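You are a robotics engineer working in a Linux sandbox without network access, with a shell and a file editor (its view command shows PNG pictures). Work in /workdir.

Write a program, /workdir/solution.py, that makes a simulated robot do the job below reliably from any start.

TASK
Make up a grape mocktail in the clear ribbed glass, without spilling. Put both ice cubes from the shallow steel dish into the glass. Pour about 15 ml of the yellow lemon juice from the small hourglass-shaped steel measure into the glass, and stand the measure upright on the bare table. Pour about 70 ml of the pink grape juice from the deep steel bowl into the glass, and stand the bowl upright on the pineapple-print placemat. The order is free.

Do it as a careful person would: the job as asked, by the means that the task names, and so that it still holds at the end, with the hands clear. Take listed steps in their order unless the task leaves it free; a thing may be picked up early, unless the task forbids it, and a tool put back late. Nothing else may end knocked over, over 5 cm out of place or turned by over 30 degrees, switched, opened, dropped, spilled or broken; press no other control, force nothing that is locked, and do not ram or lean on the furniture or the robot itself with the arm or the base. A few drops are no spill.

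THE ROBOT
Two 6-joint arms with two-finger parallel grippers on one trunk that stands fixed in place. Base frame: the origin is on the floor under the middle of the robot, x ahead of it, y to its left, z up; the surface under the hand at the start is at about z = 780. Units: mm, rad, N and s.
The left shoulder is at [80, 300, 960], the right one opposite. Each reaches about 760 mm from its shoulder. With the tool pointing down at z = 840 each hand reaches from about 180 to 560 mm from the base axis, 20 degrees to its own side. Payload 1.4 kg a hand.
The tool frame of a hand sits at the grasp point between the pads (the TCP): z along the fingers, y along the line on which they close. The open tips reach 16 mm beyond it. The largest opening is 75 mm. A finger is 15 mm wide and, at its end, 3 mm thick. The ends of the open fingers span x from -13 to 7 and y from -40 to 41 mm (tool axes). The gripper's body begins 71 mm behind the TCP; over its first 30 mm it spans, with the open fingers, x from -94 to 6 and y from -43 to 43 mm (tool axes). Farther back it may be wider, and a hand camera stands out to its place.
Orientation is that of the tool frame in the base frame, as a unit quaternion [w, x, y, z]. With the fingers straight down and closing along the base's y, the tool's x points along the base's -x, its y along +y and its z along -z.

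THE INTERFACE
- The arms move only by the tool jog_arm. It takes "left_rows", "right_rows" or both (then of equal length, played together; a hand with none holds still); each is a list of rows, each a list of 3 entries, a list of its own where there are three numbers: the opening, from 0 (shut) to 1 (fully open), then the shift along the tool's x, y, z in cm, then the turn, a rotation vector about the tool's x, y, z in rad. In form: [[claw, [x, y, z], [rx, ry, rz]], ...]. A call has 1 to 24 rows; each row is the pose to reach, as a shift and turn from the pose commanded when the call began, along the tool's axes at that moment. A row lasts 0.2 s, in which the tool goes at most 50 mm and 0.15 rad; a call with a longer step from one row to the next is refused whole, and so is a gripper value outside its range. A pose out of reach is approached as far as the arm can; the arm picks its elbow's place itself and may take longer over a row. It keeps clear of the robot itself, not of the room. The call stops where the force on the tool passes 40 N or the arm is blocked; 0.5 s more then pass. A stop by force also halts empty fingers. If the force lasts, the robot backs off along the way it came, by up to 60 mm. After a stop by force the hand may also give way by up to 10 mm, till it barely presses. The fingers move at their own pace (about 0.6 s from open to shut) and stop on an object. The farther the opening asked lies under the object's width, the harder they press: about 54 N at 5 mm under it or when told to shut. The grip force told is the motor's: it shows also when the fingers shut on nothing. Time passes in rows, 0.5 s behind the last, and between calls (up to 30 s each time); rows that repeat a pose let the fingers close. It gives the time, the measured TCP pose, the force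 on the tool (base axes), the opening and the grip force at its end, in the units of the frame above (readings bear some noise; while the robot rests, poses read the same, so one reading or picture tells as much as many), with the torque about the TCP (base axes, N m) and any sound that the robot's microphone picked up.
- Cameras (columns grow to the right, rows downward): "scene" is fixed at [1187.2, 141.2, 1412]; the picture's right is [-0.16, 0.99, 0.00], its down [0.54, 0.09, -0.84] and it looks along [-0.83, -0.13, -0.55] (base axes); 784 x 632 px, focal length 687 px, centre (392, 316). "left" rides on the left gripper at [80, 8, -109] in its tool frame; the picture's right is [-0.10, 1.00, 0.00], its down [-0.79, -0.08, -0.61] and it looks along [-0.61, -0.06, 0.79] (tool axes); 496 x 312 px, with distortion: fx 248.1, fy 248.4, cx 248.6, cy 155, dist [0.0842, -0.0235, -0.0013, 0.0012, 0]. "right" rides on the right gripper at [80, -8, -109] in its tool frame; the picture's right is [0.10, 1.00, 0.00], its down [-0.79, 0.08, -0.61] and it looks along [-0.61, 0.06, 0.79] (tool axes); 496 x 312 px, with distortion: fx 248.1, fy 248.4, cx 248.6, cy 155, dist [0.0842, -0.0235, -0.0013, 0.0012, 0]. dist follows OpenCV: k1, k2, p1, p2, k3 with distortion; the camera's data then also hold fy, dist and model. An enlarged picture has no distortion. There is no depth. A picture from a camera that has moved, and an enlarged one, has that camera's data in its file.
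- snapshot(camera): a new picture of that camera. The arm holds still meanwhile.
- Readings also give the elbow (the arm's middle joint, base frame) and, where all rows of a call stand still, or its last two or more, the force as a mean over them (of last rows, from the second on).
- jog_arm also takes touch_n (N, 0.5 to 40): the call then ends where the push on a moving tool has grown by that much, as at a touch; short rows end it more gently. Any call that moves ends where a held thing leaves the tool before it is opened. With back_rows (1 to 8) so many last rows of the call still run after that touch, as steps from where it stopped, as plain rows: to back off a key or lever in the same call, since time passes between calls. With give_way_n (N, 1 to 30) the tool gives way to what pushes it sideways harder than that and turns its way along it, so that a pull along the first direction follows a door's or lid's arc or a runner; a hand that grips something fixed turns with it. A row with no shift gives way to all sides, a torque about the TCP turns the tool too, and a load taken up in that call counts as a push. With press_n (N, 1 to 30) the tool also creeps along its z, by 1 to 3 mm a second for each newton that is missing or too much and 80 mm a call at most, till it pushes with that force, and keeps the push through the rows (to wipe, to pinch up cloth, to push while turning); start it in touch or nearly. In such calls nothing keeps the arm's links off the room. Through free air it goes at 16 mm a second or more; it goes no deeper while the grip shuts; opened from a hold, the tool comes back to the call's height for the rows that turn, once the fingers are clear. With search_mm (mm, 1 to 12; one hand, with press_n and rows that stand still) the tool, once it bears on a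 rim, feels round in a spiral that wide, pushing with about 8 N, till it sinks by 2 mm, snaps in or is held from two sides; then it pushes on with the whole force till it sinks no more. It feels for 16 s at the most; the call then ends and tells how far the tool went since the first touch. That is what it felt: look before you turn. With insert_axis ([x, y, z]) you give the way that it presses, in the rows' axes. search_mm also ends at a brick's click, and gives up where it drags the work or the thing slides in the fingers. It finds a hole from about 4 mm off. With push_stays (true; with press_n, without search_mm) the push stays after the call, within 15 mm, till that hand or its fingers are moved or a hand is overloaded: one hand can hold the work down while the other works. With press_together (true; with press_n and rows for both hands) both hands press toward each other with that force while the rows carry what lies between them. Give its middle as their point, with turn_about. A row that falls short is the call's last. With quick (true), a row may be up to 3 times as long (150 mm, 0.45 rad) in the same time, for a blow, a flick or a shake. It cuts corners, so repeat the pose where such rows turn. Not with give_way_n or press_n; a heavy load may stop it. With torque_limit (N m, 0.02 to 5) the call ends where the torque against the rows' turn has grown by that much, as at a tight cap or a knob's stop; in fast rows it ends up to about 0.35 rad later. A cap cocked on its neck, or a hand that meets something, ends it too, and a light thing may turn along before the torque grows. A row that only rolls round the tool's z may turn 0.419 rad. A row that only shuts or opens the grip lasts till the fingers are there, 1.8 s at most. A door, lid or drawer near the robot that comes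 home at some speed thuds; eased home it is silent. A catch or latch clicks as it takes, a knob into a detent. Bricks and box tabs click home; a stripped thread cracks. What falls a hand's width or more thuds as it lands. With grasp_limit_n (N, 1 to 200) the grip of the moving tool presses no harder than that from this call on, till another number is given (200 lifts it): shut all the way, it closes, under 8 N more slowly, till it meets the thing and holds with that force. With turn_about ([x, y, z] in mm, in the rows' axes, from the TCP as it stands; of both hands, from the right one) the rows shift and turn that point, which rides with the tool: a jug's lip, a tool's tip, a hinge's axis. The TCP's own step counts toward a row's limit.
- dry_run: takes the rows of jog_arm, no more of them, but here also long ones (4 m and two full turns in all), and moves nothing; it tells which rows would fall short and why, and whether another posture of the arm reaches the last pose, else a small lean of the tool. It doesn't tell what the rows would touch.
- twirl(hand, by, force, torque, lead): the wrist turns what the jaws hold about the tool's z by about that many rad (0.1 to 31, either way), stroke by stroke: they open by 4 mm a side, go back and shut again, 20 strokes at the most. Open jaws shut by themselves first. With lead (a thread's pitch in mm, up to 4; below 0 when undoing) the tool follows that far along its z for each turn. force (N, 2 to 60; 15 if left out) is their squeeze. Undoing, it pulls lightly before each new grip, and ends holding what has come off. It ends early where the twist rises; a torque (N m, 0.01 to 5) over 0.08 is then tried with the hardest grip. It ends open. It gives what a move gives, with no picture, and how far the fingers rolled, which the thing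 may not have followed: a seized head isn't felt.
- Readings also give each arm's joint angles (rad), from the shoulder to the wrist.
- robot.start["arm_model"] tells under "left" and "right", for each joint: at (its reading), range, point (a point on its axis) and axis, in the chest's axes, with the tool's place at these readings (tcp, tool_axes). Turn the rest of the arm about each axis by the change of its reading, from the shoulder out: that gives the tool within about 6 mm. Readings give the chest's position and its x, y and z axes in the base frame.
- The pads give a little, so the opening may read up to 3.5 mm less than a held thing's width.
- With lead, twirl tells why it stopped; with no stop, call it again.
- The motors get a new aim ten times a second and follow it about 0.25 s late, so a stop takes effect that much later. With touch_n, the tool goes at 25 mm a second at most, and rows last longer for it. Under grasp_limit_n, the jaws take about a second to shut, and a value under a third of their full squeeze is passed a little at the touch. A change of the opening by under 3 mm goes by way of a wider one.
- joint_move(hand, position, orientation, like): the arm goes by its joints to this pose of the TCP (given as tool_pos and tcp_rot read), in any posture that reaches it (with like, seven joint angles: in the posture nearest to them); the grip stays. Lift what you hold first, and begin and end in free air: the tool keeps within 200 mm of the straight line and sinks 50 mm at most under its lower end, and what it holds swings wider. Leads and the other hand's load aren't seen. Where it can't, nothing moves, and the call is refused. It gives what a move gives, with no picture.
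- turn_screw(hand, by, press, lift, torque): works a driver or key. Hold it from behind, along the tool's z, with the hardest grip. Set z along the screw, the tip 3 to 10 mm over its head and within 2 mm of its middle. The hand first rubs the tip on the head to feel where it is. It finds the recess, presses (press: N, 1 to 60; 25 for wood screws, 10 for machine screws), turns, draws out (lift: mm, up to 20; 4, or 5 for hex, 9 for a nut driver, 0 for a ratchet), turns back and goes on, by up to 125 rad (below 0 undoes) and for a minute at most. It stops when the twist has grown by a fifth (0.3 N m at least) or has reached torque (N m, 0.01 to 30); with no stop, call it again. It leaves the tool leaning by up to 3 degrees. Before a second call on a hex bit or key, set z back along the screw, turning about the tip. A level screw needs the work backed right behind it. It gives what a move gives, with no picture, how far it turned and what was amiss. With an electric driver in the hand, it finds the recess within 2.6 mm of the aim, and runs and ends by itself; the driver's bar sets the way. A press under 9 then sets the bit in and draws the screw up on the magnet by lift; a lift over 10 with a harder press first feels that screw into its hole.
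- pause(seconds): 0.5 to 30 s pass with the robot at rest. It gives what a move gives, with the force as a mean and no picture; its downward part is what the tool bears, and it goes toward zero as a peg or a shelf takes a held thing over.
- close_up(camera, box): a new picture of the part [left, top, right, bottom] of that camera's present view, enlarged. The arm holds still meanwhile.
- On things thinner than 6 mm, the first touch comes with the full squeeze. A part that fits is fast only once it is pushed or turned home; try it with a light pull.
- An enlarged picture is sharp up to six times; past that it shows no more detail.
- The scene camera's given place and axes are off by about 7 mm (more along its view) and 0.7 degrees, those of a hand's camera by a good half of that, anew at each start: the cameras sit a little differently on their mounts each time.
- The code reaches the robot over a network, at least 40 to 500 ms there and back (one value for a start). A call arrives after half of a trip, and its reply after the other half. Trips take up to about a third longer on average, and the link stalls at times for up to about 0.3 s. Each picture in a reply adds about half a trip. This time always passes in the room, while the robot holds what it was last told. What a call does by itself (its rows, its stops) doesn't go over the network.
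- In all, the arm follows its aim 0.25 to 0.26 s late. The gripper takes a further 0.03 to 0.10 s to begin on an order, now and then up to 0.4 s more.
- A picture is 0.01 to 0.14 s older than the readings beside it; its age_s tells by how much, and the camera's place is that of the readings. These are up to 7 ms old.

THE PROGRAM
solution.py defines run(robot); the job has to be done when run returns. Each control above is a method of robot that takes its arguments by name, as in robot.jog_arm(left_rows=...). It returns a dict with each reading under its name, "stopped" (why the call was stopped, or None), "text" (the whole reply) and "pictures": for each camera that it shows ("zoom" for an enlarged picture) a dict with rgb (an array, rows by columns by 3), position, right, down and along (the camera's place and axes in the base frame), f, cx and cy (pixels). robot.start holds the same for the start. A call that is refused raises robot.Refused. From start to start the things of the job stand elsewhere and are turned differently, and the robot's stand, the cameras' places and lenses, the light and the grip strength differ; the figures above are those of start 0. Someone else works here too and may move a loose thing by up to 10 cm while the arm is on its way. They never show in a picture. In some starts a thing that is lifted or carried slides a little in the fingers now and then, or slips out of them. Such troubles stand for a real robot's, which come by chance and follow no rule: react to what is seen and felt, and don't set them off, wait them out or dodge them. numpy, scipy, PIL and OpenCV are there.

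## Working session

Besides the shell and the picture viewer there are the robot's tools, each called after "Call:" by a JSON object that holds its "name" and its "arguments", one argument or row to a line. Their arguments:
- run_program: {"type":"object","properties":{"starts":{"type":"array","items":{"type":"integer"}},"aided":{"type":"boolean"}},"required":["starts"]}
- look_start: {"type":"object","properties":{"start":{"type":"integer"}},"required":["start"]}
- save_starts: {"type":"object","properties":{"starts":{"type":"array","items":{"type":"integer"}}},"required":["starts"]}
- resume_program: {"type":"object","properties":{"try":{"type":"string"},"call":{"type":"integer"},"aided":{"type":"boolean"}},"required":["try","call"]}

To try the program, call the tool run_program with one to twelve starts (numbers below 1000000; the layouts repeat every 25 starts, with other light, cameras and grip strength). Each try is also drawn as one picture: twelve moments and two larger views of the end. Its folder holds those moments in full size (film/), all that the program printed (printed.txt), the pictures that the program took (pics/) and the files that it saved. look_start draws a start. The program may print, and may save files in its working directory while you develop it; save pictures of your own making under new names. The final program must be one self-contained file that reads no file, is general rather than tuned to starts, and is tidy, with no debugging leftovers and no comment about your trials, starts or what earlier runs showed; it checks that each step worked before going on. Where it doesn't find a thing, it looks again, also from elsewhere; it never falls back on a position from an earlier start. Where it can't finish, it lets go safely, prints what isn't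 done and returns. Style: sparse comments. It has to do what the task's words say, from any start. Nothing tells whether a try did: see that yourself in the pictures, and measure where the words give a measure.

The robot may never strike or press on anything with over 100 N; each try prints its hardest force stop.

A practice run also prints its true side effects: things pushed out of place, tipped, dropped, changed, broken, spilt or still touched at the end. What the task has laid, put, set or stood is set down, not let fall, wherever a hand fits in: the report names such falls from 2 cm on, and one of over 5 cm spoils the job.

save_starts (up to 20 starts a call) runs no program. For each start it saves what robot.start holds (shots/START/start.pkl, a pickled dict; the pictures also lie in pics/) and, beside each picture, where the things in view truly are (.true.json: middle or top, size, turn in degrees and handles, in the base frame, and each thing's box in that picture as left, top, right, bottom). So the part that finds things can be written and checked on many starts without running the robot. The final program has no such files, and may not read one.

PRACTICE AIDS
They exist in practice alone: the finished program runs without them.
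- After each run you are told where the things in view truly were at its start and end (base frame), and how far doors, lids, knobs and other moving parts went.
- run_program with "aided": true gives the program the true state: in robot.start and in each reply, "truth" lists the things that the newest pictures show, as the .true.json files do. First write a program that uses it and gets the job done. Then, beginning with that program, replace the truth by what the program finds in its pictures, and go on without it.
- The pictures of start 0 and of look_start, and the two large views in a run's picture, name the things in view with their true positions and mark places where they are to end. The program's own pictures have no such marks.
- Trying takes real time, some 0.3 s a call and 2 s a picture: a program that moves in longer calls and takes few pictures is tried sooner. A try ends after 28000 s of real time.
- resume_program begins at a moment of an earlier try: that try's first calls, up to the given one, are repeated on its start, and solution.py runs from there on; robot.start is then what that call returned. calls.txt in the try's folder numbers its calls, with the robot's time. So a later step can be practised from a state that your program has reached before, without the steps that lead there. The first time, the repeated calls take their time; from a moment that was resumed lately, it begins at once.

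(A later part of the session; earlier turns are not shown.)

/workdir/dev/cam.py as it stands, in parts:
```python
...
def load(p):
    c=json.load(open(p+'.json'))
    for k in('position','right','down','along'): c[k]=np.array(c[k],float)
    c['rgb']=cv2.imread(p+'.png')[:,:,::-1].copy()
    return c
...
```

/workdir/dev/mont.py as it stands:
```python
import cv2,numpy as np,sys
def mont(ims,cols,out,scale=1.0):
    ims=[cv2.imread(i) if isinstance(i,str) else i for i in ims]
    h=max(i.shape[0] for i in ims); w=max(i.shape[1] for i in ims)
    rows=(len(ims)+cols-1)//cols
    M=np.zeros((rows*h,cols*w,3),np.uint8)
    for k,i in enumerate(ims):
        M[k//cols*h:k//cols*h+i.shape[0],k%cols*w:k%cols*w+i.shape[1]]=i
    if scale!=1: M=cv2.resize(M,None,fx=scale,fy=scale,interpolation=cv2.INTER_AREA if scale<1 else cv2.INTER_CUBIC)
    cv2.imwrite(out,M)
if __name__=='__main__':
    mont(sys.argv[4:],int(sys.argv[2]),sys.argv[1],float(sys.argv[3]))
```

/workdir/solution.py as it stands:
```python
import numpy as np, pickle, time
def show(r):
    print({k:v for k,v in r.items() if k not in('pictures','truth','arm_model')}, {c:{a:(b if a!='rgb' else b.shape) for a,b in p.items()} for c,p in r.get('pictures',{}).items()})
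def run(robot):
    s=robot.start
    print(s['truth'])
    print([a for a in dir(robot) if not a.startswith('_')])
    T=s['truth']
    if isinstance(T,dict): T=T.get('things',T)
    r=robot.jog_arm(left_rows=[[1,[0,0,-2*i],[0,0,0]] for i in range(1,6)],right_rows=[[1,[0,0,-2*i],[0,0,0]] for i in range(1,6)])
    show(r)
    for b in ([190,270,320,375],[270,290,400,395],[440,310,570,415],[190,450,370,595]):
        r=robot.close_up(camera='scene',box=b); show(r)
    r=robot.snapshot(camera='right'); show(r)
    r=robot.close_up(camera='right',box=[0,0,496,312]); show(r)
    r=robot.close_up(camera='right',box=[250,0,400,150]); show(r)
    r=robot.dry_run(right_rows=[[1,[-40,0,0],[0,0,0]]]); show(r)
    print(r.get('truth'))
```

```bash
cd /workdir; mkdir -p src exp; cat > src/kin0.py <<'E'
import pickle
import numpy as np
import cv2
from scipy.spatial.transform import Rotation as Rot

SIDE = {'left': 1.0, 'right': -1.0}
UPPER, FORE, BEND = 264.0, 252.3, 0.2403
LINK, HAND, CRANK = 74.0, 166.4, 44.0
LOW = np.array([-2.58, -1.535, 0.035, -1.535, -1.535, -2.059])
HIGH = np.array([2.58, 2.059, 3.054, 1.535, 1.535, 2.059])
UP = np.array([0.0, 0.0, 1.0])


def rot(v):
    return cv2.Rodrigues(np.asarray(v, float))[0]


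def rotvec(R):
    return Rot.from_matrix(R).as_rotvec()


def unit(v):
    return np.asarray(v, float) / np.linalg.norm(v)


def chain(side, q):
    R = rot([0, 0, q[0]])
    base = np.array([60.0, 300.0 * SIDE[side], 960.0])
    shoulder = base + 20 * R[:, 0]
    way = lambda a: np.sin(a) * R[:, 0] + np.cos(a) * UP
    elbow = shoulder + UPPER * way(q[1])
    wrist = elbow + FORE * way(q[1] + q[2] - BEND)
    R4 = R @ rot([0, q[1] + q[2] + q[3], 0])
    knuckle = wrist + LINK * R4[:, 2]
    R6 = R4 @ rot([q[4], 0, 0]) @ rot([0, 0, q[5]])
    tcp = knuckle + R6 @ [CRANK, 0, HAND]
    points = np.array([base, shoulder, elbow, wrist, knuckle, knuckle])
    axes = np.array([UP, R[:, 1], R[:, 1], R[:, 1], R4[:, 0], R6[:, 2]])
    return tcp, R6, points, axes


def solve(side, p, R):
    k = p - R @ [CRANK, 0, HAND] - [60.0, 300.0 * SIDE[side], 960.0]
    yaw = np.arctan2(k[1], k[0])
    M = rot([0, 0, -yaw]) @ R
    pitch = np.arctan2(M[0, 2], M[2, 2]) % (2 * np.pi)
    swing = -np.arcsin(np.clip(M[1, 2], -1, 1))
    roll = np.arctan2(M[1, 0], M[1, 1])
    r = np.hypot(k[0], k[1]) - 20 - LINK * np.sin(pitch)
    z = k[2] - LINK * np.cos(pitch)
    c = (r * r + z * z - UPPER ** 2 - FORE ** 2) / (2 * UPPER * FORE)
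    if abs(c) > 1:
        return None
    bend = np.arccos(c)
    lift = np.arctan2(r, z) - np.arctan2(FORE * np.sin(bend), UPPER + FORE * c)
    return np.array([yaw, lift, bend + BEND, pitch - lift - bend - BEND, swing, roll])


def joints(side, reply):
    j, s = reply[side + '_joint angles'], SIDE[side]
    return np.array([-s * j[0], j[1], j[3], j[4], -s * (j[5] - np.pi / 2), -s * j[6]])


def pose(side, reply):
    w, x, y, z = reply[side + '_tcp_rot']
    return np.array(reply[side + '_tool_pos'], float), Rot.from_quat([x, y, z, w]).as_matrix()
E
cat > dev/t1.py <<'E'
import sys; sys.path.insert(0,'src')
from kin0 import *
np.set_printoptions(precision=4,suppress=True)
for s in (0,10,23,16):
  d=pickle.load(open(f'shots/{s}/start.pkl','rb'))
  for a in SIDE:
    q=joints(a,d); p,R=pose(a,d); t,M,_,_=chain(a,q)
    c=d['pictures'][a]; C=np.c_[c['right'],c['down'],c['along']]
    print(a,t-p,rotvec(M@R.T),solve(a,p,R)-q, R.T@(c['position']-p), rotvec(R.T@C),c['f'])
E
python3 dev/t1.py
```

```text
left [0.0958 0.0062 0.2354] [ 0.0012 -0.0016  0.002 ] [ 0.0003  0.0014 -0.0008  0.001   0.0012  0.0023] [  80.4589    7.6496 -109.2147] [-0.4963 -0.5465  1.6016] 248.1
right [ 0.3576 -0.2562 -0.3208] [ 0.0008 -0.0006 -0.002 ] [ 0.0013 -0.0011  0.0004  0.0013  0.0008 -0.0007] [  79.9659   -7.4771 -110.4659] [-0.5333 -0.4828  1.4174] 248.1
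left [-0.0176 -0.0297 -0.3849] [-0.0008  0.0014  0.    ] [-0.0003 -0.0017  0.0007 -0.0004 -0.0008 -0.0003] [  79.8819    7.4544 -109.1172] [-0.4939 -0.5467  1.6024] 248.1
right [0.1527 0.0112 0.1483] [ 0.0008 -0.0026 -0.    ] [ 0.0004  0.0021 -0.0013  0.0018  0.0008  0.0004] [  80.5488   -7.6102 -110.6531] [-0.5339 -0.4841  1.4164] 248.1
left [-0.171  -0.3544 -0.3827] [-0.0019  0.002  -0.0009] [ 0.0004 -0.0014  0.0002 -0.0016  0.     -0.0005] [  80.7021    8.0823 -109.0243] [-0.4965 -0.5465  1.6013] 248.1
right [ 0.2114  0.2893 -0.1712] [-0.0002 -0.0006  0.    ] [-0.0009 -0.0004 -0.      0.001  -0.0002 -0.0009] [  79.6784   -7.5784 -110.875 ] [-0.535  -0.4829  1.4153] 248.1
left [ 0.0821 -0.126   0.3164] [0.0002 0.0004 0.    ] [ 0.0004 -0.0003  0.0018 -0.0018  0.0002  0.0004] [  80.19      7.5552 -109.4448] [-0.4967 -0.5477  1.6027] 248.1
right [-0.0943  0.4905  0.0127] [-0.0012  0.0004 -0.001 ] [-0.0017  0.     -0.     -0.0004 -0.0012 -0.0027] [  80.2736   -7.1767 -110.5675] [-0.5326 -0.4851  1.416 ] 248.1
```

```bash
cd /workdir; cat > exp/move0.py <<'E'

class Arm:
    def __init__(self, robot, side):
        self.robot, self.side = robot, side
        self.reply = robot.start
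        self.p, self.R = pose(side, robot.start)
        self.claw = 1.0

    def follow(self, path, **kw):
        for i in range(0, len(path), 24):
            part = path[i:i + 24]
            rows = [[self.claw, (self.R.T @ (p - self.p) / 10).tolist(), rotvec(self.R.T @ R).tolist()] for p, R in part]
            self.reply = self.robot.jog_arm(**{self.side + '_rows': rows}, **kw)
            self.p, self.R = part[-1]
            if self.reply['stopped']:
                print('STOP', self.reply['stopped'])
                self.p, self.R = pose(self.side, self.reply)
                return False
        return True

    def goq(self, q, step=30, turn=0.1):
        q0 = solve(self.side, self.p, self.R)
        fine = [chain(self.side, q0 + t * (q - q0))[:2] for t in np.linspace(0, 1, 21)]
        d = max(max(np.linalg.norm(a[0] - b[0]) / step, np.linalg.norm(rotvec(a[1].T @ b[1])) / turn) for a, b in zip(fine, fine[1:]))
        n = int(np.ceil(d * 20)) + 1
        return self.follow([chain(self.side, q0 + t * (q - q0))[:2] for t in np.linspace(0, 1, n + 1)[1:]])

    def line(self, p, R=None, step=20, turn=0.08, **kw):
        R = self.R if R is None else R
        p = np.asarray(p, float)
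        w = rotvec(R @ self.R.T)
        n = int(max(np.linalg.norm(p - self.p) / step, np.linalg.norm(w) / turn)) + 1
        return self.follow([(self.p + t * (p - self.p), rot(t * w) @ self.R) for t in np.linspace(0, 1, n + 1)[1:]], **kw)
E
cat > exp/calib.py <<'E'

PTS=np.array([[0,0,16],[0,40,16],[0,-40,16],[100,0,-109],[-94,90,-85],[-94,-90,-85],[6,90,-85],[6,-90,-85],[-44,0,-166]],float)
def ok(side,q):
    p,R,P,_=chain(side,q)
    X=np.vstack([p+PTS@R.T,P[3]])
    return X[:,2].min()>935 and X[:,0].max()<720 and X[:,0].min()>190 and (X[:,1]*SIDE[side]).min()>-150 and P[4][2]>1010
def run(robot):
    rng=np.random.default_rng(1)
    arms={s:Arm(robot,s) for s in SIDE}
    mat=[t for t in robot.start['truth'] if 'placemat' in t['name']][0]
    c0=np.array(mat['centre'])
    data=[]
    park={}
    for s,a in arms.items():
        a.line(a.p+100*UP)
        q=solve(s,a.p,a.R); q[0]=SIDE[s]*0.7; park[s]=q; a.goq(q)
    for s,a in arms.items():
        cur=park[s]
        for k in range(36):
            for t in range(200000):
                q=rng.uniform([-1.2,-.3,.5,-1.4,-1.2,-1.9],[1.2,1.5,2.5,1.45,1.2,1.9])
                if k<12: q[4:]*=0.15
                if k%6==5: q=cur+rng.normal(0,0.03,6)
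                if (q<LOW+.03).any() or (q>HIGH-.03).any() or not ok(s,q): continue
                p,R,_,_=chain(s,q)
                cam=p+R@[80,0,-109]; d=R@unit([-0.38,0,0.92])
                if d[2]>-0.62: continue
                hit=cam+d*(781-cam[2])/d[2]
                if abs(hit[0]-c0[0])>130 or abs(hit[1]-c0[1])>200 or np.linalg.norm(hit-cam)>480: continue
                if all(ok(s,cur+u*(q-cur)) for u in np.linspace(0.1,1,10)): break
            else: print('none'); continue
            a.goq(q); a.follow([(a.p,a.R)]*2)
            pic=robot.snapshot(camera=s)['pictures'][s]
            p,R=pose(s,a.reply)
            print(s,k,np.round(q,2),np.round(p-a.p,1),np.round(joints(s,a.reply)-q,3),a.reply[s+'_wrist_force'])
            data.append(dict(side=s,q=q,prev=cur,read=joints(s,a.reply),p=p,R=R,pic=pic)); cur=q
        a.goq(park[s])
    pickle.dump(dict(data=data,truth=robot.start['truth']),open('calib.pkl','wb'))
E
cat src/kin0.py exp/move0.py exp/calib.py > solution.py
```

```text
(no output)
```

Call:
{"name": "run_program", "arguments": {
  "starts": [0],
  "aided": true
}}

```text
start 0: the program ran to its end; ended at 355 s after 242 calls; force stops 0; side effects: none; picture: runs/004_start0/film.png
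truly, at the start (base frame, mm): ice cube middle [339.0, 197.0, 792.0], turned -104.0 degrees; ribbed glass middle [426.0, -60.0, 838.0], turned -100.0 degrees; ice cube middle [408.0, 145.0, 792.0], turned -3.0 degrees; spirit measure middle [368.0, -212.0, 824.0], turned -96.0 degrees; dark wooden table top [670.0, 0.0, 780.0], turned -90.0 degrees; steel bowl middle [728.0, -50.0, 812.0], turned 82.0 degrees; pineapple print placemat middle [648.0, 0.0, 781.0], its own corners [[468.0, 260.0, 781.0], [468.0, -260.0, 781.0], [828.0, -260.0, 781.0], [828.0, 260.0, 781.0]], 100% lying open; ice dish middle [370.0, 170.0, 798.0], turned -90.0 degrees; black grape middle [524.0, 340.0, 791.0], turned -83.0 degrees; black grape middle [515.0, 364.0, 790.0], turned -174.0 degrees; black grape middle [510.0, 391.0, 791.0], turned 67.0 degrees; black grape middle [556.0, 336.0, 791.0], turned 39.0 degrees; black grape middle [557.0, 369.0, 791.0], turned 119.0 degrees; grape dish middle [560.0, 375.0, 798.0], turned -90.0 degrees; black grape middle [586.0, 353.0, 790.0], turned -62.0 degrees; black grape middle [594.0, 331.0, 791.0], turned -145.0 degrees
truly, at the end (base frame, mm): ice cube middle [339.0, 197.0, 792.0], turned -104.0 degrees; ribbed glass middle [426.0, -60.0, 838.0], turned -100.0 degrees; ice cube middle [408.0, 145.0, 792.0], turned -3.0 degrees; spirit measure middle [368.0, -212.0, 824.0], turned -96.0 degrees; steel bowl middle [728.0, -50.0, 812.0], turned 82.0 degrees; pineapple print placemat middle [648.0, 0.0, 781.0], its own corners [[468.0, 260.0, 781.0], [468.0, -260.0, 781.0], [828.0, -260.0, 781.0], [828.0, 260.0, 781.0]], 100% lying open; lemon half middle [525.0, -545.0, 813.0], turned -90.0 degrees; black grape middle [510.0,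 391.0, 791.0], turned 67.0 degrees; lemon half middle [560.0, -615.0, 811.0], turned 10.0 degrees; black grape middle [515.0, 364.0, 790.0], turned -174.0 degrees; mint sprig middle [514.0, -706.0, 799.0], turned -105.0 degrees; black grape middle [524.0, 340.0, 791.0], turned -83.0 degrees; grape dish middle [560.0, 375.0, 798.0], turned -90.0 degrees; black grape middle [557.0, 369.0, 791.0], turned 119.0 degrees; wooden board middle [580.0, -630.0, 788.0], turned -90.0 degrees; black grape middle [556.0, 336.0, 791.0], turned 39.0 degrees
truly, parts that move: kitchen scale tare button slides from 0 (shut) to 2 (open) mm: -0 at the start, -0 to -0 on the way, -0 at the end
2.1, -1.0]
right 16 [ 0.33  0.82  0.66  1.12 -0.12 -1.09] [-1.   3.8  0.9] [ 0.006 -0.007  0.011 -0.01  -0.003  0.005] [1.7, 0.3, 2.3]
right 17 [ 0.32  0.85  0.66  1.06 -0.13 -1.11] [-2.8  1.2  4.9] [ 0.003 -0.01   0.002  0.005  0.002  0.006] [-3.4, -1.4, -1.2]
right 18 [ 0.55  0.75  0.73  1.19  0.07 -1.34] [ 1.3  1.6 -9.3] [ 0.001  0.016  0.006 -0.012 -0.005  0.008] [3.8, 0.6, 0.0]
right 19 [0.43 0.63 0.88 1.27 0.04 0.64] [ 1.   1.6 -4.5] [ 0.003  0.014 -0.007 -0.001  0.002 -0.007] [3.7, 3.1, 3.0]
right 20 [0.33 0.52 1.19 1.17 0.11 1.84] [-0.3  2.  -4. ] [ 0.001  0.016 -0.012  0.008 -0.007 -0.006] [4.4, 2.6, 0.9]
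right 21 [ 0.25  0.62  0.86  1.37 -0.27 -0.68] [-1.4 -0.1  2.6] [ 0.004 -0.013  0.011 -0.005  0.008  0.009] [-4.7, 0.0, -2.0]
right 22 [ 0.37  0.12  1.57  0.94 -0.07 -0.91] [ 1.3 -0.8 -1.6] [-0.005  0.015 -0.016  0.012 -0.005  0.008] [4.2, 1.0, 3.1]
right 23 [ 0.39  0.14  1.58  0.88 -0.05 -0.94] [-0.3 -1.2  1.2] [-0.007 -0.001 -0.002  0.004 -0.009  0.005] [1.5, -0.4, 1.8]
right 24 [ 0.06  0.19  1.75  0.65 -0.41  1.08] [0.1 0.7 3.5] [ 0.004 -0.008 -0.003 -0.001  0.009 -0.002] [-0.1, 0.5, 1.4]
right 25 [ 0.08  0.53  0.94  1.35 -0.23 -1.68] [-1.  -1.5  2. ] [-0.005 -0.008  0.005 -0.004 -0.004  0.007] [-5.8, -0.8, -3.2]
right 26 [ 0.9   0.81  0.79  1.3   0.48 -1.12] [-1.3 -0.4  3.1] [-0.002 -0.015  0.011 -0.004 -0.01  -0.003] [-3.6, -5.1, -2.6]
right 27 [ 0.73  0.46  1.14  0.97  0.28 -1.31] [ 0.4  0.3 -3.1] [ 0.001  0.014 -0.013  0.012  0.005  0.005] [2.6, 2.5, -0.1]
right 28 [ 0.58  0.71  0.85  1.36  0.57 -1.28] [-1.3  3.9  3.2] [ 0.006  0.    -0.016  0.011 -0.009  0.002] [-2.8, -1.1, -0.7]
right 29 [ 0.56  0.71  0.86  1.38  0.55 -1.3 ] [-0.3  1.8 -1.9] [ 0.005  0.004  0.    -0.001  0.005  0.008] [1.9, 0.6, -0.9]
right 30 [ 0.54  0.23  1.73  0.55 -0.11  1.72] [ 0.5  1.  -4.2] [ 0.002  0.012 -0.004  0.001  0.006 -0.006] [2.9, 2.0, 1.2]
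right 31 [ 0.41  0.34  1.49  0.78  0.12 -1.45] [-1.3  1.1  0.8] [ 0.001 -0.006  0.006 -0.006 -0.006  0.007] [-4.2, -1.2, -2.5]
right 32 [ 0.65  0.7   1.04  1.14  0.62 -0.66] [-0.2 -0.2  2.2] [-0.003 -0.011  0.01  -0.009 -0.008 -0.006] [-3.3, -4.4, -0.9]
right 33 [ 0.81  0.26  1.68  0.71  0.47 -1.21] [ 2.6 -2.2 -2.4] [-0.008  0.012 -0.008  0.005  0.003  0.006] [2.4, 3.4, 1.5]
right 34 [ 0.21  0.5   1.04  1.41 -0.52  0.6 ] [-1.  -0.6  0.3] [ 0.001 -0.01   0.012 -0.009  0.004 -0.008] [-3.8, 0.0, -1.9]
right 35 [ 0.18  0.5   1.06  1.42 -0.5   0.57] [0.3 2.2 4.7] [ 0.003 -0.012  0.002 -0.01  -0.007  0.003] [-0.3, 1.4, 1.4]
```

```bash
cd /workdir; ls runs/004_start0 . ; python3 dev/mont.py view/a.png 3 1 $(ls runs/004_start0/pics/*.png | awk 'NR%8==4')
```

```text
.:
dev
exp
pics
runs
shots
solution.py
src
start0
view

runs/004_start0:
calib.pkl
calls.txt
film
film.png
pics
printed.txt
solution.py
```

View /workdir/view/a.png

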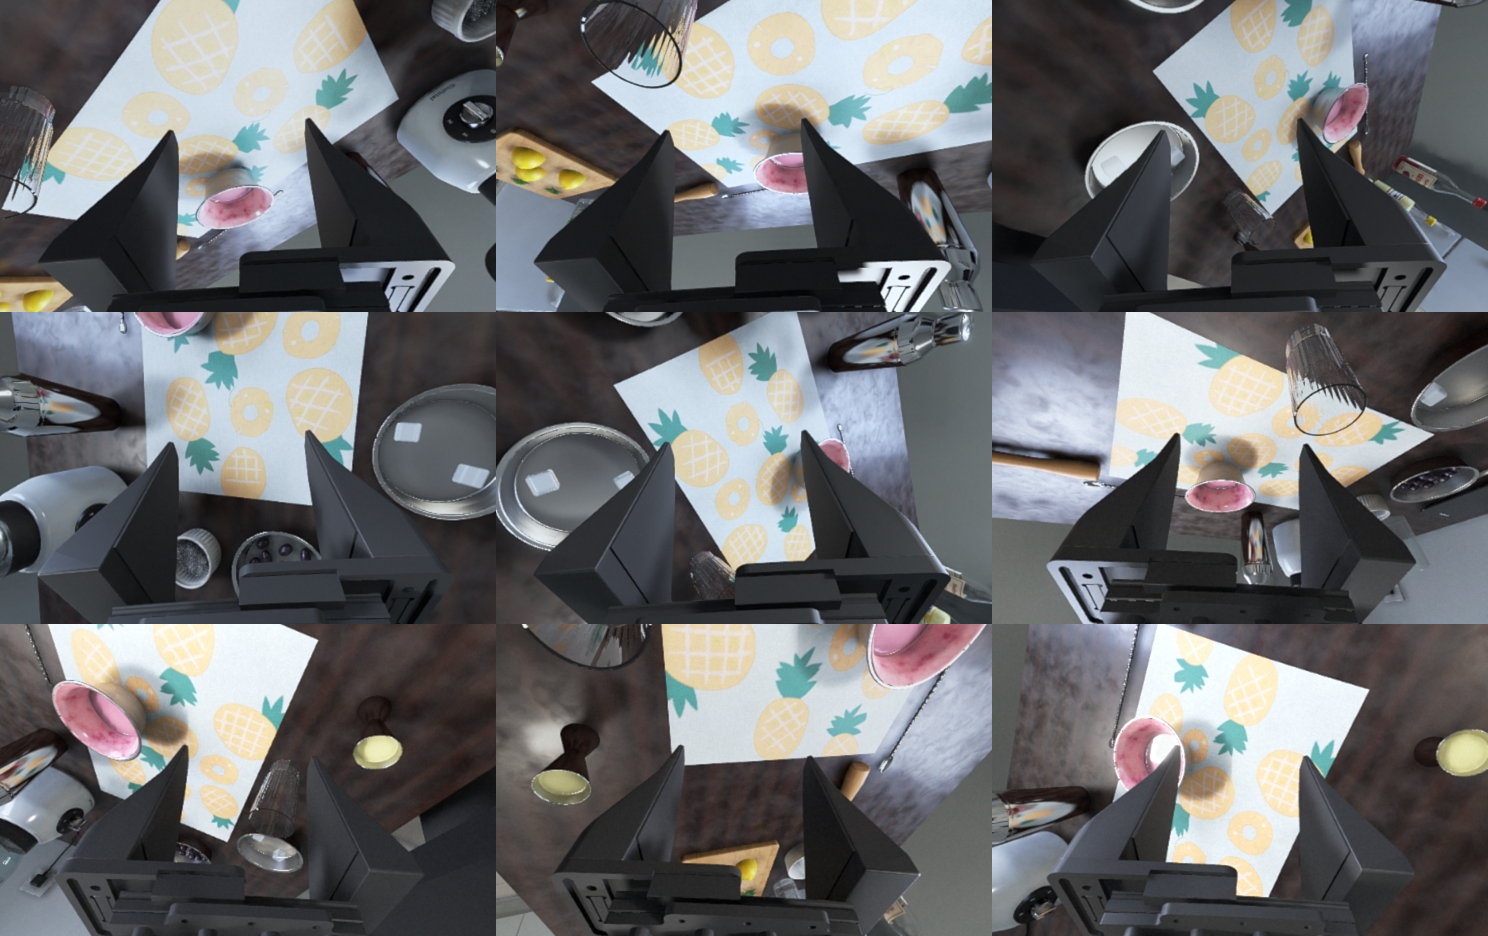

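```bash
cd /workdir; cat > dev/mattex.py <<'E'
import sys; sys.path[:0]=['src','dev']
from kin0 import *
import json
from scipy.optimize import least_squares
from scipy.ndimage import map_coordinates
np.set_printoptions(precision=2,suppress=True,linewidth=160)
def K(c): return np.array([[c['f'],0,c['cx']-.5],[0,c.get('fy',c['f']),c['cy']-.5],[0,0,1]])
def camR(c):
    M=np.c_[c['right'],c['down'],c['along']]; u,s,v=np.linalg.svd(M); return u@v
def proj(c,p,R,P):
    X=(P-p)@R; z=np.maximum(X[...,2],1e-3); x=X[...,0]/z; y=X[...,1]/z
    if 'dist' in c:
        k1,k2,p1,p2,k3=c['dist']; r=np.minimum(x*x+y*y,2.0); g=1+k1*r+k2*r*r
        x,y=x*g+2*p1*x*y+p2*(r+2*x*x),y*g+p1*(r+2*y*y)+2*p2*x*y
    k=K(c); return np.stack([k[0,0]*x+k[0,2],k[1,1]*y+k[1,2]],-1)
def matgrid(mat,pad=20):
    o=np.array(mat['own_corners']); u=unit(o[1]-o[0]); v=unit(o[3]-o[0]); c=o.mean(0)
    a,b=np.meshgrid(np.arange(-260-pad,260+pad)+.5,np.arange(-180-pad,180+pad)+.5)
    return c+a[...,None]*u+b[...,None]*v
def ortho(c,p,R,G,mask=None):
    uv=proj(c,p,R,G).astype(np.float32); h,w=c['rgb'].shape[:2]
    m=np.ones((h,w),np.float32) if mask is None else mask.astype(np.float32)
    return cv2.remap(c['rgb'],uv[...,0],uv[...,1],cv2.INTER_CUBIC).astype(np.float32),cv2.remap(m,uv[...,0],uv[...,1],cv2.INTER_LINEAR)>.99
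if __name__=='__main__':
  tex=[]
  for s in range(40):
    d=pickle.load(open(f'shots/{s}/start.pkl','rb')); c=d['pictures']['scene']
    mat=[t for t in json.load(open(f'shots/{s}/pics/000_scene.true.json'))['things'] if 'placemat' in t['name']][0]
    o=np.array(mat['own_corners']); p0,R0=c['position'],camR(c); x=np.zeros(6); g=c['rgb'][...,1].astype(float)
    for W in (25,8,5):
        obs=[]
        for i in range(4):
            a,b=o[i],o[(i+1)%4]; n=unit((a+b)/2-o.mean(0))
            for t in np.linspace(.03,.97,40):
                uv=proj(c,p0+x[:3],rot(x[3:])@R0,a+t*(b-a)+np.linspace(-W,W,81)[:,None]*n)
                if uv.min()<2 or uv[:,0].max()>781 or uv[:,1].max()>629: continue
                v=map_coordinates(g,[uv[:,1],uv[:,0]],order=1)
                if v[:8].mean()-v[-8:].mean()<70: continue
                k=np.argmax(v<(v[:8].mean()+v[-8:].mean())/2); obs.append((i,*(uv[k]+uv[k-1])/2))
        obs=np.array(obs); I=obs[:,0].astype(int)
        def res(x):
            q=proj(c,p0+x[:3],rot(x[3:])@R0,o); a=q[I]; e=q[(I+1)%4]-a; e/=np.linalg.norm(e,axis=1)[:,None]; dd=obs[:,1:]-a
            return np.r_[dd[:,0]*e[:,1]-dd[:,1]*e[:,0],x[:3]/50,x[3:]/.1]
        x=least_squares(res,x,loss='soft_l1',f_scale=.3,x_scale=[1,1,1,.001,.001,.001]).x
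    cnt=np.bincount(I,minlength=4)
    if cnt.min()>=12:
        print(s,cnt,x[:3]@R0,np.degrees(x[3:])@R0,np.median(abs(res(x))).round(2))
        im,m=ortho(c,p0+x[:3],rot(x[3:])@R0,matgrid(mat))
        w=np.percentile(im[m],85,axis=0)
        if w.max()<250:
            im=im/w*220; im[~m]=np.nan; tex.append(im)
  T=np.nanmedian(np.array(tex),0); cv2.imwrite('dev/mat.png',T[...,::-1].clip(0,255).astype(np.uint8))
E
python3 dev/mattex.py
```

```text
1 [40 40 17 17] [6.86 5.14 7.95] [-0.75  0.4   1.07] 0.05
2 [40 40 23 24] [ 1.79  4.45 -1.33] [-0.08  0.17  0.04] 0.08
3 [40 39 20 32] [ 0.34 11.8  13.08] [-0.31  0.07 -0.21] 0.05
6 [40 28 22 35] [ 0.53 -2.22 15.13] [-0.2  -0.16 -0.23] 0.06
7 [40 13 26 40] [-8.31  5.83 11.21] [-0.    0.51  0.09] 0.06
11 [40 26 21 38] [7.21 2.83 5.53] [ 0.06 -0.45  0.26] 0.05
12 [40 30 37 40] [-0.85 -5.17  1.7 ] [ 0.47  0.62 -0.04] 0.1
16 [32 19 29 32] [ 3.99  0.3  -8.34] [0.62 0.27 0.43] 0.09
17 [40 40 29 12] [-3.49  0.71  2.58] [ 0.26  0.41 -0.45] 0.05
19 [40 40 40 40] [-1.69 -0.27  6.43] [-0.34  0.36 -0.46] 0.11
21 [40 19 17 26] [12.49  3.33 13.17] [-0.25 -0.5   0.86] 0.05
26 [38 34 17 23] [ 6.43 -9.45 -2.48] [ 0.96 -0.25 -0.81] 0.09
27 [19 37 39 40] [-0.16 -4.02  8.88] [ 0.39 -0.45  0.09] 0.11
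28 [40 40 14 22] [5.05 2.63 9.01] [ 0.14 -0.41 -0.15] 0.07
30 [40 38 40 40] [-1.67  0.94  6.27] [0.12 0.03 0.07] 0.11
36 [40 34 32 38] [ 2.79 -5.12 10.5 ] [ 0.04  0.44 -0.11] 0.06
38 [38 22 20 39] [-10.92  -7.57   0.16] [ 0.13 -0.03  0.03] 0.09
```

View /workdir/dev/mat.png

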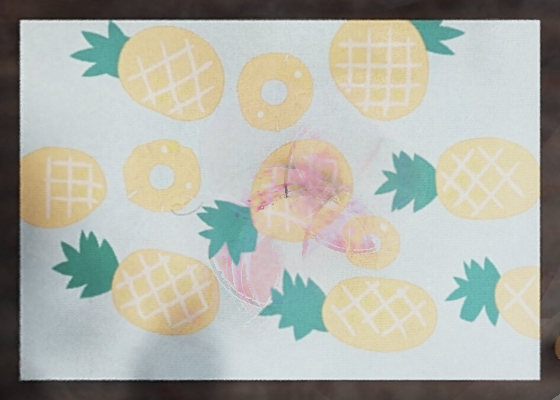

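```bash
cd /workdir; cat > dev/handpose.py <<'E'
import sys; sys.path[:0]=['src','dev']
from mattex import *
T=cv2.imread('dev/mat.png')[...,::-1].astype(np.float32)
def feat(im):
    L=np.log(cv2.GaussianBlur(im,(0,0),1.0).clip(0)+25)
    F=np.dstack([L[...,0]-L[...,2],L[...,1]-L[...,0],cv2.GaussianBlur(im[...,1],(0,0),1.0)/300])
    return (F-cv2.GaussianBlur(F,(0,0),8)).astype(np.float32)
FT=feat(T)
FM=np.ones((312,496),np.uint8)
cv2.fillPoly(FM,[np.array([(175,108),(198,130),(198,228),(295,228),(295,110),(325,110),(470,250),(470,312),(25,312),(25,245)])],0)
def truepose(c,mat,init=None):
    G=matgrid(mat); p0,R0=(c['position'],camR(c)) if init is None else init; x=np.zeros(6)
    for W,S in ((45,30),(14,22),(5,16),(3,16)):
        p,R=p0+x[:3],rot(x[3:])@R0
        im,m=ortho(c,p,R,G,FM); F=feat(im); FP=cv2.copyMakeBorder(FT,W,W,W,W,cv2.BORDER_REPLICATE)
        A=[];B=[]
        for i in range(S,400-S,12):
            for j in range(S,560-S,12):
                if not m[i-S:i+S+1,j-S:j+S+1].all(): continue
                t=F[i-S:i+S+1,j-S:j+S+1]
                if t.std()<.02: continue
                r=cv2.matchTemplate(FP[i-S:i+S+1+2*W,j-S:j+S+1+2*W],t,cv2.TM_CCOEFF_NORMED)
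                a,b=np.unravel_index(r.argmax(),r.shape)
                if r[a,b]<(.55 if W>20 else .78) or min(a,b)==0 or max(a,b)==2*W: continue
                H=-np.array([[r[a,b+1]+r[a,b-1]-2*r[a,b],(r[a+1,b+1]+r[a-1,b-1]-r[a+1,b-1]-r[a-1,b+1])/4],[0,r[a+1,b]+r[a-1,b]-2*r[a,b]]]); H[1,0]=H[0,1]
                e=np.linalg.eigvalsh(H)
                if e[0]<.15*e[1]: continue
                d=np.linalg.solve(H,[(r[a,b+1]-r[a,b-1])/2,(r[a+1,b]-r[a-1,b])/2])
                A.append(G[i,j]+(b-W+d[0])*(G[0,1]-G[0,0])+(a-W+d[1])*(G[1,0]-G[0,0])); B.append(proj(c,p,R,G[i,j]))
        if len(A)<15: return None
        A=np.array(A);B=np.array(B)
        res=lambda x:np.r_[(proj(c,p0+x[:3],rot(x[3:])@R0,A)-B).ravel(),x[:3]/100]
        for fs in (W/3,W/10):
            s=least_squares(res,x,loss='cauchy',f_scale=fs,x_scale=[1,1,1,.003,.003,.003]); x=s.x
    return p0+x[:3],rot(x[3:])@R0,len(A),np.median(abs(res(x)))
if __name__=='__main__':
    D=pickle.load(open(sys.argv[1]+'/calib.pkl','rb'))
    mat=[t for t in D['truth'] if 'placemat' in t['name']][0]
    out=[]
    for d in D['data']:
        c=d['pic']; r=truepose(c,mat)
        if r is None: print('fail'); continue
        p,R,n,e=r; dR=R@camR(c).T
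        tcp=p+dR@(d['p']-c['position'])
        if len(sys.argv)>2: print(d['side'][0],d['read'],'cam',(p-c['position']).round(1),'tcp',(tcp-d['p']).round(1),'rot',np.degrees(rotvec(dR)).round(1),n,e.round(2))
        out.append(dict(side=d['side'],read=d['read'],q=d['q'],prev=d['prev'],p=d['p'],R=d['R'],cp=c['position'],cR=camR(c),tp=p,tR=R,n=n,e=e))
    pickle.dump(out,open(sys.argv[1]+'/poses.pkl','wb'))
E
python3 dev/handpose.py runs/004_start0 v | awk 'NR<=24 || (NR>36 && NR<=58)'
```

```text
l [-0.44  0.7   0.94  1.22 -0.16  0.21] cam [8.6 2.5 1. ] tcp [ 7.6  2.6 -0.1] rot [ 1.9 -0.3 -1.7] 261 0.06
l [-0.49  0.57  1.01  1.25 -0.07  0.04] cam [ 8.1  3.4 -1.1] tcp [ 7.4  3.6 -2. ] rot [ 2.1 -0.6 -1.6] 327 0.06
l [-0.38  0.58  0.97  1.43 -0.17 -0.03] cam [ 6.4  3.2 -0.5] tcp [ 5.9  2.3 -0.9] rot [ 1.6 -0.2 -2.1] 281 0.05
l [-0.31  0.25  1.46  1.09 -0.11  0.07] cam [6.6 3.2 0.1] tcp [ 5.8  2.3 -0.6] rot [ 1.9 -0.3 -1.8] 316 0.06
l [-0.6   0.46  1.07  1.29 -0.09 -0.01] cam [ 8.4  2.7 -0.9] tcp [ 7.9  3.  -1.7] rot [ 2.1 -0.8 -1.6] 392 0.07
l [-0.55  0.44  1.09  1.35 -0.06 -0.02] cam [ 7.5  1.7 -1.4] tcp [ 6.7  1.6 -2.2] rot [ 2.  -0.8 -2. ] 353 0.06
l [-0.33  0.04  1.64  1.04  0.09  0.26] cam [8.1 2.  0.1] tcp [ 7.   1.6 -1.1] rot [ 2.  -0.8 -1.7] 339 0.06
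l [-0.19  0.07  1.68  0.93  0.08 -0.16] cam [ 4.6  5.5 -2.2] tcp [ 4.3  4.  -2.1] rot [ 1.9 -0.5 -1.7] 460 0.07
l [-0.57  0.85  0.63  1.33  0.1  -0.21] cam [ 7.9  4.  -3.7] tcp [ 7.5  4.2 -4.3] rot [ 2.1 -1.  -1.6] 365 0.07
l [-0.09  0.21  1.45  1.19  0.14  0.04] cam [ 5.7  4.5 -2.3] tcp [ 5.1  3.4 -2.7] rot [ 1.7 -0.4 -1.9] 357 0.07
l [-0.64  0.8   0.59  1.31 -0.13  0.13] cam [9.2 1.4 0.2] tcp [ 8.3  1.7 -1.3] rot [ 2.2 -0.8 -1.5] 256 0.09
l [-0.64  0.81  0.59  1.33 -0.16  0.12] cam [9.3 1.8 0.2] tcp [ 8.4  2.2 -1.3] rot [ 2.2 -0.7 -1.5] 287 0.08
l [-0.61  0.06  2.12  0.34 -0.66  1.44] cam [  6.  -10.    3.5] tcp [ 5.4 -6.9  2. ] rot [ 2.5 -0.3 -1.4] 234 0.04
l [-0.58  0.78  0.77  0.92  0.09  1.8 ] cam [  1.3 -14.5   3.3] tcp [  1.6 -10.7  -0.5] rot [ 2.1 -1.4 -1.4] 198 0.06
l [-0.42  0.92  0.68  1.09 -0.35  1.61] cam [  7.1 -12.4   0.9] tcp [ 5.8 -9.1 -0.8] rot [ 2.  -0.1 -1.9] 216 0.07
l [ 0.21  0.02  1.82  0.93  0.64 -0.64] cam [-0.5  3.3 -8.6] tcp [ 0.3  2.3 -7.2] rot [ 1.6 -0.8 -1.6] 309 0.07
l [ 0.04 -0.05  1.84  0.82  0.29  1.89] cam [ 5.6 -7.7  3.9] tcp [ 4.9 -5.7  1.5] rot [ 1.5 -0.9 -1.1] 366 0.06
l [ 0.07 -0.06  1.85  0.76  0.24  1.83] cam [ 6.9 -9.2  4.1] tcp [ 5.5 -7.5  1.8] rot [ 1.6 -0.7 -1.5] 384 0.07
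l [-0.17  0.81  0.64  1.23  0.13 -0.08] cam [ 6.4  5.9 -1.6] tcp [ 5.8  5.1 -2.2] rot [ 1.9 -0.3 -1.4] 319 0.08
l [ 0.18  0.33  1.63  0.82  0.76 -1.07] cam [-3.5 -1.2 -9.6] tcp [-2.1 -1.1 -8.3] rot [ 1.5 -1.  -1.6] 325 0.05
l [-0.42  0.35  1.15  1.4  -0.15  1.13] cam [ 9.3 -6.6  1.7] tcp [ 8.1 -4.4 -0.1] rot [ 1.6 -0.6 -1.7] 360 0.05
l [-0.8   0.87  0.87  0.79 -0.69  1.06] cam [ 6.7 -7.4  3.4] tcp [ 6.5 -4.4  1.1] rot [ 2.9 -0.6 -1.1] 189 0.08
l [-0.55  0.33  1.46  0.95  0.02  0.04] cam [ 7.7  2.1 -1.4] tcp [ 6.7  1.9 -2.5] rot [ 2.2 -1.  -1.8] 398 0.07
l [-0.53  0.33  1.45  0.98  0.02  0.04] cam [ 7.6  2.  -1.4] tcp [ 6.6  1.8 -2.5] rot [ 2.2 -1.  -1.8] 387 0.07
r [ 0.55  0.29  1.29  1.21  0.02 -0.07] cam [-9.2  3.1  1.7] tcp [-5.1 -1.8  2.4] rot [-1.  -1.1 -2.3] 347 0.07
r [ 0.64  0.41  1.38  0.9   0.03 -0.08] cam [-9.4  1.8  1.1] tcp [-5.  -3.   1.7] rot [-0.8 -1.  -2.4] 348 0.09
r [ 0.28  0.39  1.27  1.18 -0.12  0.  ] cam [-7.6  4.6  2.4] tcp [-5.1 -0.9  2.3] rot [-1.4 -0.6 -2.1] 250 0.06
r [ 0.61  0.13  1.52  1.01 -0.03  0.13] cam [-9.   3.2  0.3] tcp [-5.2 -1.9  0.9] rot [-0.8 -0.9 -2.4] 416 0.08
r [ 0.3   0.29  1.44  1.11 -0.13 -0.06] cam [-8.4  4.2  2.8] tcp [-5.3 -1.3  2.7] rot [-1.4 -0.7 -2.1] 201 0.07
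r [ 0.32  0.26  1.47  1.07 -0.16 -0.08] cam [-8.4  2.5  2.5] tcp [-5.  -3.3  2.1] rot [-1.3 -0.6 -2.4] 257 0.07
r [0.43 0.21 1.37 1.19 0.07 0.22] cam [-7.9  5.2  0.9] tcp [-5.4 -0.4  2.5] rot [-0.8 -1.  -2.3] 331 0.07
r [ 0.46  0.19  1.32  1.33 -0.01  0.11] cam [-8.3  4.5  1.5] tcp [-4.7 -1.4  2.6] rot [-1.3 -1.2 -2.4] 205 0.08
r [ 0.54  0.14  1.6   0.94 -0.12 -0.17] cam [-9.   1.1  1.9] tcp [-4.4 -3.7  1.3] rot [-1.1 -0.7 -2.5] 367 0.09
r [ 0.41  0.69  0.8   1.17 -0.08 -0.17] cam [-9.9  4.2  1.6] tcp [-6.6 -0.3  1.5] rot [-0.8 -0.5 -2.2] 347 0.07
r [ 0.23  0.88  0.62  1.13 -0.03 -0.09] cam [-9.1  5.4  1.4] tcp [-7.1  0.4  1.6] rot [-0.6 -0.3 -2.2] 301 0.09
r [ 0.23  0.87  0.64  1.13 -0.04 -0.09] cam [-9.   5.9  1.1] tcp [-7.   0.8  1.1] rot [-0.7 -0.3 -2.2] 320 0.08
r [ 0.14  0.34  1.37  1.18 -0.21 -1.64] cam [-5.8 -1.9  6.5] tcp [-1.6 -4.2  4.1] rot [-1.4 -0.4 -2. ] 285 0.07
r [ 0.47  0.82  0.72  1.09  0.03 -0.11] cam [-9.6  2.7  0.7] tcp [-6.3 -2.3  1.2] rot [-0.6 -0.7 -2.4] 294 0.06
r [ 0.13  0.21  1.6   0.74  0.01 -1.49] cam [-9.6 -0.6  4.8] tcp [-5.3 -2.9  5. ] rot [-0.2 -0.6 -2.2] 332 0.08
r [ 0.54  0.58  1.15  0.84 -0.31  1.7 ] cam [-2.8  6.8 -0.2] tcp [-2.7  1.3  0.2] rot [-1.1 -0.2 -2.4] 285 0.04
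r [ 0.33  0.81  0.67  1.11 -0.12 -1.09] cam [-9.7  0.7  3.3] tcp [-5.3 -1.9  2.3] rot [-0.7 -0.3 -2.2] 221 0.07
r [ 0.32  0.84  0.66  1.07 -0.13 -1.11] cam [-9.9  0.2  3.2] tcp [-5.4 -2.4  2.2] rot [-0.7 -0.2 -2.2] 209 0.08
r [ 0.56  0.77  0.74  1.18  0.07 -1.33] cam [-8.5 -1.1  4.5] tcp [-3.1 -3.2  3.5] rot [-0.8 -1.  -2.3] 282 0.06
r [0.44 0.64 0.87 1.27 0.04 0.63] cam [-7.   8.  -0.7] tcp [-5.8  2.7  1.2] rot [-1.  -0.9 -2. ] 389 0.07
r [0.33 0.54 1.18 1.18 0.1  1.83] cam [-1.8  8.2  0.3] tcp [-2.2  5.1  2.6] rot [-1.  -1.3 -1.8] 165 0.05
r [ 0.25  0.6   0.87  1.36 -0.26 -0.67] cam [-8.4  0.9  4.4] tcp [-4.5 -3.1  2.2] rot [-1.5 -0.3 -2. ] 414 0.08
```

```bash
cd /workdir; cat > dev/fitarm.py <<'E'
import sys; sys.path[:0]=['src','dev']
from mattex import *
D=pickle.load(open(sys.argv[1]+'/poses.pkl','rb'))
def torque(side,q):
    p,R,P,A=chain(side,q)
    masses=[(1,(P[1]+P[2])/2,1.2),(2,(P[2]+P[3])/2,0.85),(3,(P[3]+P[4])/2,.45),(4,P[4],.35),(5,P[4]+60*R[:,2],.6)]
    return np.array([sum(A[j]@np.cross(c-P[j],[0,0,-9.81*m])/1000 for k,c,m in masses if k>=j) for j in range(6)])
def cols(d,terms):
    side=d['side']; q=solve(side,d['p'],d['R']); p,R,P,A=chain(side,q); c=d['cp']
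    tw=lambda a,o:np.r_[np.cross(a,c-o),a]*np.pi/180
    C={}
    if 'm' in terms:
        for i in range(3): C['mt%d'%i]=np.r_[R[:,i],0,0,0]
        for i in range(3): C['mr%d'%i]=tw(R[:,i],c)
    if 'j' in terms:
        for i in range(6): C['j%d'%i]=tw(A[i],P[i])
    if 'g' in terms:
        t=torque(side,q)
        for i in range(1,5): C['g%d'%i]=tw(A[i],P[i])*t[i]
    if 'k' in terms:
        t=torque(side,q)
        for i in range(3,5): C['k%d'%i]=tw(A[i],P[i])*np.tanh(t[i]/.05)
    if 'h' in terms:
        for i in range(6): C['h%d'%i]=tw(A[i],P[i])*np.sign(d['q'][i]-d['prev'][i])
    if 's' in terms:
        for i in range(6): C['s%d'%i]=tw(A[i],P[i])*(q[i]-[0,.46,1.63,1.05,0,0][i])
    if 'b' in terms:
        for i in range(2): C['br%d'%i]=tw(np.eye(3)[i],P[0])
    if 't' in terms:
        for i in range(3): C['bt%d'%i]=np.r_[np.eye(3)[i],0,0,0]
    if 'w' in terms:
        for i in range(3): C['w%d'%i]=tw(np.eye(3)[i],p)
    return C
W=np.array([1,1,1,250,250,250])
for side in SIDE:
  S=[d for d in D if d['side']==side and d['n']>60 and d['e']<.2]
  y=np.concatenate([np.r_[d['tp']-d['cp'],rotvec(d['tR']@d['cR'].T)]*W for d in S])
  for terms in sys.argv[2:]:
    Cs=[cols(d,terms) for d in S]; names=list(Cs[0])
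    M=np.vstack([np.array(list(C.values())).T*W[:,None] for C in Cs])
    pr=np.array([1/4 if n[:2] in('mt','bt') else 1/.4 if n[:2]=='mr' else 1/2 for n in names])*.5
    x=np.linalg.solve(M.T@M+np.diag(pr**2),M.T@y); r=(y-M@x).reshape(-1,6)
    print(side,len(S),terms,'res',r.std(0)[:3],np.degrees(r.std(0)[3:]/250),' '.join(f'{n}={v:.2f}' for n,v in zip(names,x)))
E
python3 dev/fitarm.py runs/004_start0 mj mwt mjg mjh mjgh mjghk mjghs mjghbt
```

```text
left 36 mj res [0.98 0.99 0.78] [0.29 0.14 0.15] mt0=-3.53 mt1=4.54 mt2=2.58 mr0=-0.33 mr1=0.10 mr2=0.10 j0=-0.56 j1=0.26 j2=-0.19 j3=0.09 j4=-1.11 j5=1.78
left 36 mwt res [0.6  0.93 0.84] [0.23 0.18 0.15] mt0=-3.33 mt1=8.90 mt2=0.98 mr0=-0.34 mr1=0.10 mr2=1.83 bt0=0.84 bt1=-2.25 bt2=-2.05 w0=1.04 w1=-0.29 w2=-0.09
left 36 mjg res [0.83 1.05 0.76] [0.23 0.15 0.17] mt0=-3.61 mt1=4.60 mt2=3.17 mr0=-0.34 mr1=0.07 mr2=0.09 j0=-0.57 j1=-0.14 j2=-1.88 j3=0.05 j4=-1.11 j5=1.77 g1=0.04 g2=0.33 g3=0.34 g4=-1.10
left 36 mjh res [0.82 0.53 0.8 ] [0.29 0.13 0.1 ] mt0=-3.51 mt1=4.49 mt2=2.04 mr0=-0.32 mr1=0.10 mr2=0.08 j0=-0.55 j1=0.29 j2=-0.14 j3=-0.00 j4=-1.11 j5=1.78 h0=-0.14 h1=0.03 h2=-0.01 h3=-0.02 h4=-0.02 h5=-0.03
left 36 mjgh res [0.75 0.6  0.79] [0.22 0.14 0.12] mt0=-3.54 mt1=4.53 mt2=2.44 mr0=-0.32 mr1=0.08 mr2=0.08 j0=-0.55 j1=-0.04 j2=-1.73 j3=-0.08 j4=-1.12 j5=1.77 g1=0.04 g2=0.31 g3=0.38 g4=-1.34 h0=-0.14 h1=0.01 h2=0.01 h3=0.02 h4=-0.08 h5=-0.02
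left 36 mjghk res [0.75 0.6  0.79] [0.22 0.14 0.13] mt0=-3.54 mt1=4.53 mt2=2.46 mr0=-0.32 mr1=0.07 mr2=0.08 j0=-0.55 j1=-0.04 j2=-1.76 j3=-0.02 j4=-1.12 j5=1.77 g1=0.04 g2=0.32 g3=0.37 g4=-1.65 k3=-0.05 k4=0.04 h0=-0.14 h1=0.01 h2=0.01 h3=0.02 h4=-0.08 h5=-0.02
left 36 mjghs res [0.64 0.68 0.78] [0.21 0.14 0.1 ] mt0=-3.51 mt1=4.54 mt2=3.27 mr0=-0.32 mr1=0.07 mr2=0.07 j0=-0.47 j1=0.04 j2=-1.05 j3=-0.13 j4=-1.11 j5=1.78 g1=0.03 g2=0.17 g3=0.90 g4=-1.62 h0=-0.16 h1=-0.01 h2=-0.03 h3=0.02 h4=-0.09 h5=-0.03 s0=0.23 s1=0.39 s2=0.46 s3=0.44 s4=0.02 s5=-0.01
left 36 mjghbt res [0.23 0.42 0.34] [0.05 0.04 0.05] mt0=-3.28 mt1=4.39 mt2=2.34 mr0=-0.31 mr1=0.10 mr2=-0.01 j0=-0.20 j1=0.55 j2=0.39 j3=-0.26 j4=-0.62 j5=1.97 g1=0.04 g2=0.01 g3=0.45 g4=1.05 h0=-0.14 h1=-0.03 h2=-0.02 h3=0.01 h4=-0.05 h5=-0.04 br0=0.02 br1=-1.21 bt0=1.69 bt1=-1.98 bt2=-0.63
right 36 mj res [0.79 1.04 1.01] [0.19 0.14 0.15] mt0=3.62 mt1=0.03 mt2=-6.25 mr0=0.03 mr1=-0.04 mr2=0.22 j0=0.94 j1=-0.41 j2=1.22 j3=-1.15 j4=2.33 j5=2.21
right 36 mwt res [1.06 1.13 1.6 ] [0.13 0.31 0.27] mt0=3.63 mt1=3.37 mt2=-6.79 mr0=0.08 mr1=0.04 mr2=2.55 bt0=-1.07 bt1=1.71 bt2=-2.53 w0=-1.77 w1=-1.28 w2=0.08
right 36 mjg res [0.78 1.11 0.69] [0.2  0.1  0.15] mt0=3.41 mt1=-0.12 mt2=-5.46 mr0=0.03 mr1=-0.01 mr2=0.19 j0=0.94 j1=-1.08 j2=1.67 j3=-1.25 j4=2.33 j5=2.24 g1=0.07 g2=-0.09 g3=0.42 g4=0.36
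right 36 mjh res [0.67 1.   0.97] [0.19 0.13 0.08] mt0=3.62 mt1=0.13 mt2=-6.50 mr0=0.02 mr1=-0.04 mr2=0.22 j0=0.92 j1=-0.38 j2=1.24 j3=-1.19 j4=2.33 j5=2.19 h0=-0.09 h1=-0.03 h2=-0.06 h3=-0.03 h4=-0.04 h5=-0.05
right 36 mjgh res [0.66 1.06 0.65] [0.19 0.08 0.09] mt0=3.43 mt1=-0.04 mt2=-5.75 mr0=0.03 mr1=-0.01 mr2=0.19 j0=0.92 j1=-1.12 j2=1.48 j3=-1.28 j4=2.32 j5=2.22 g1=0.08 g2=-0.05 g3=0.39 g4=0.35 h0=-0.09 h1=-0.07 h2=-0.05 h3=-0.02 h4=-0.04 h5=-0.05
right 36 mjghk res [0.64 1.05 0.64] [0.2  0.09 0.08] mt0=3.41 mt1=-0.04 mt2=-5.72 mr0=0.03 mr1=-0.02 mr2=0.19 j0=0.92 j1=-1.11 j2=1.68 j3=-0.65 j4=2.31 j5=2.22 g1=0.07 g2=-0.09 g3=0.43 g4=-0.80 k3=-0.65 k4=0.16 h0=-0.09 h1=-0.07 h2=-0.05 h3=-0.02 h4=-0.03 h5=-0.05
right 36 mjghs res [0.52 0.75 0.69] [0.18 0.1  0.1 ] mt0=3.25 mt1=-0.10 mt2=-4.77 mr0=0.02 mr1=0.02 mr2=0.18 j0=0.70 j1=-3.67 j2=1.59 j3=-1.03 j4=2.31 j5=2.22 g1=0.37 g2=-0.10 g3=0.04 g4=0.36 h0=-0.13 h1=-0.06 h2=-0.04 h3=-0.04 h4=-0.05 h5=-0.03 s0=0.51 s1=-2.14 s2=-0.45 s3=-0.33 s4=0.05 s5=-0.01
right 36 mjghbt res [0.23 0.25 0.2 ] [0.04 0.05 0.04] mt0=3.22 mt1=-0.73 mt2=-4.26 mr0=0.02 mr1=0.05 mr2=0.09 j0=0.53 j1=0.66 j2=-0.23 j3=-0.65 j4=1.75 j5=2.18 g1=0.05 g2=0.06 g3=0.47 g4=1.61 h0=-0.14 h1=-0.03 h2=-0.00 h3=0.00 h4=-0.05 h5=-0.03 br0=0.03 br1=-1.22 bt0=-2.81 bt1=0.37 bt2=-1.51
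```

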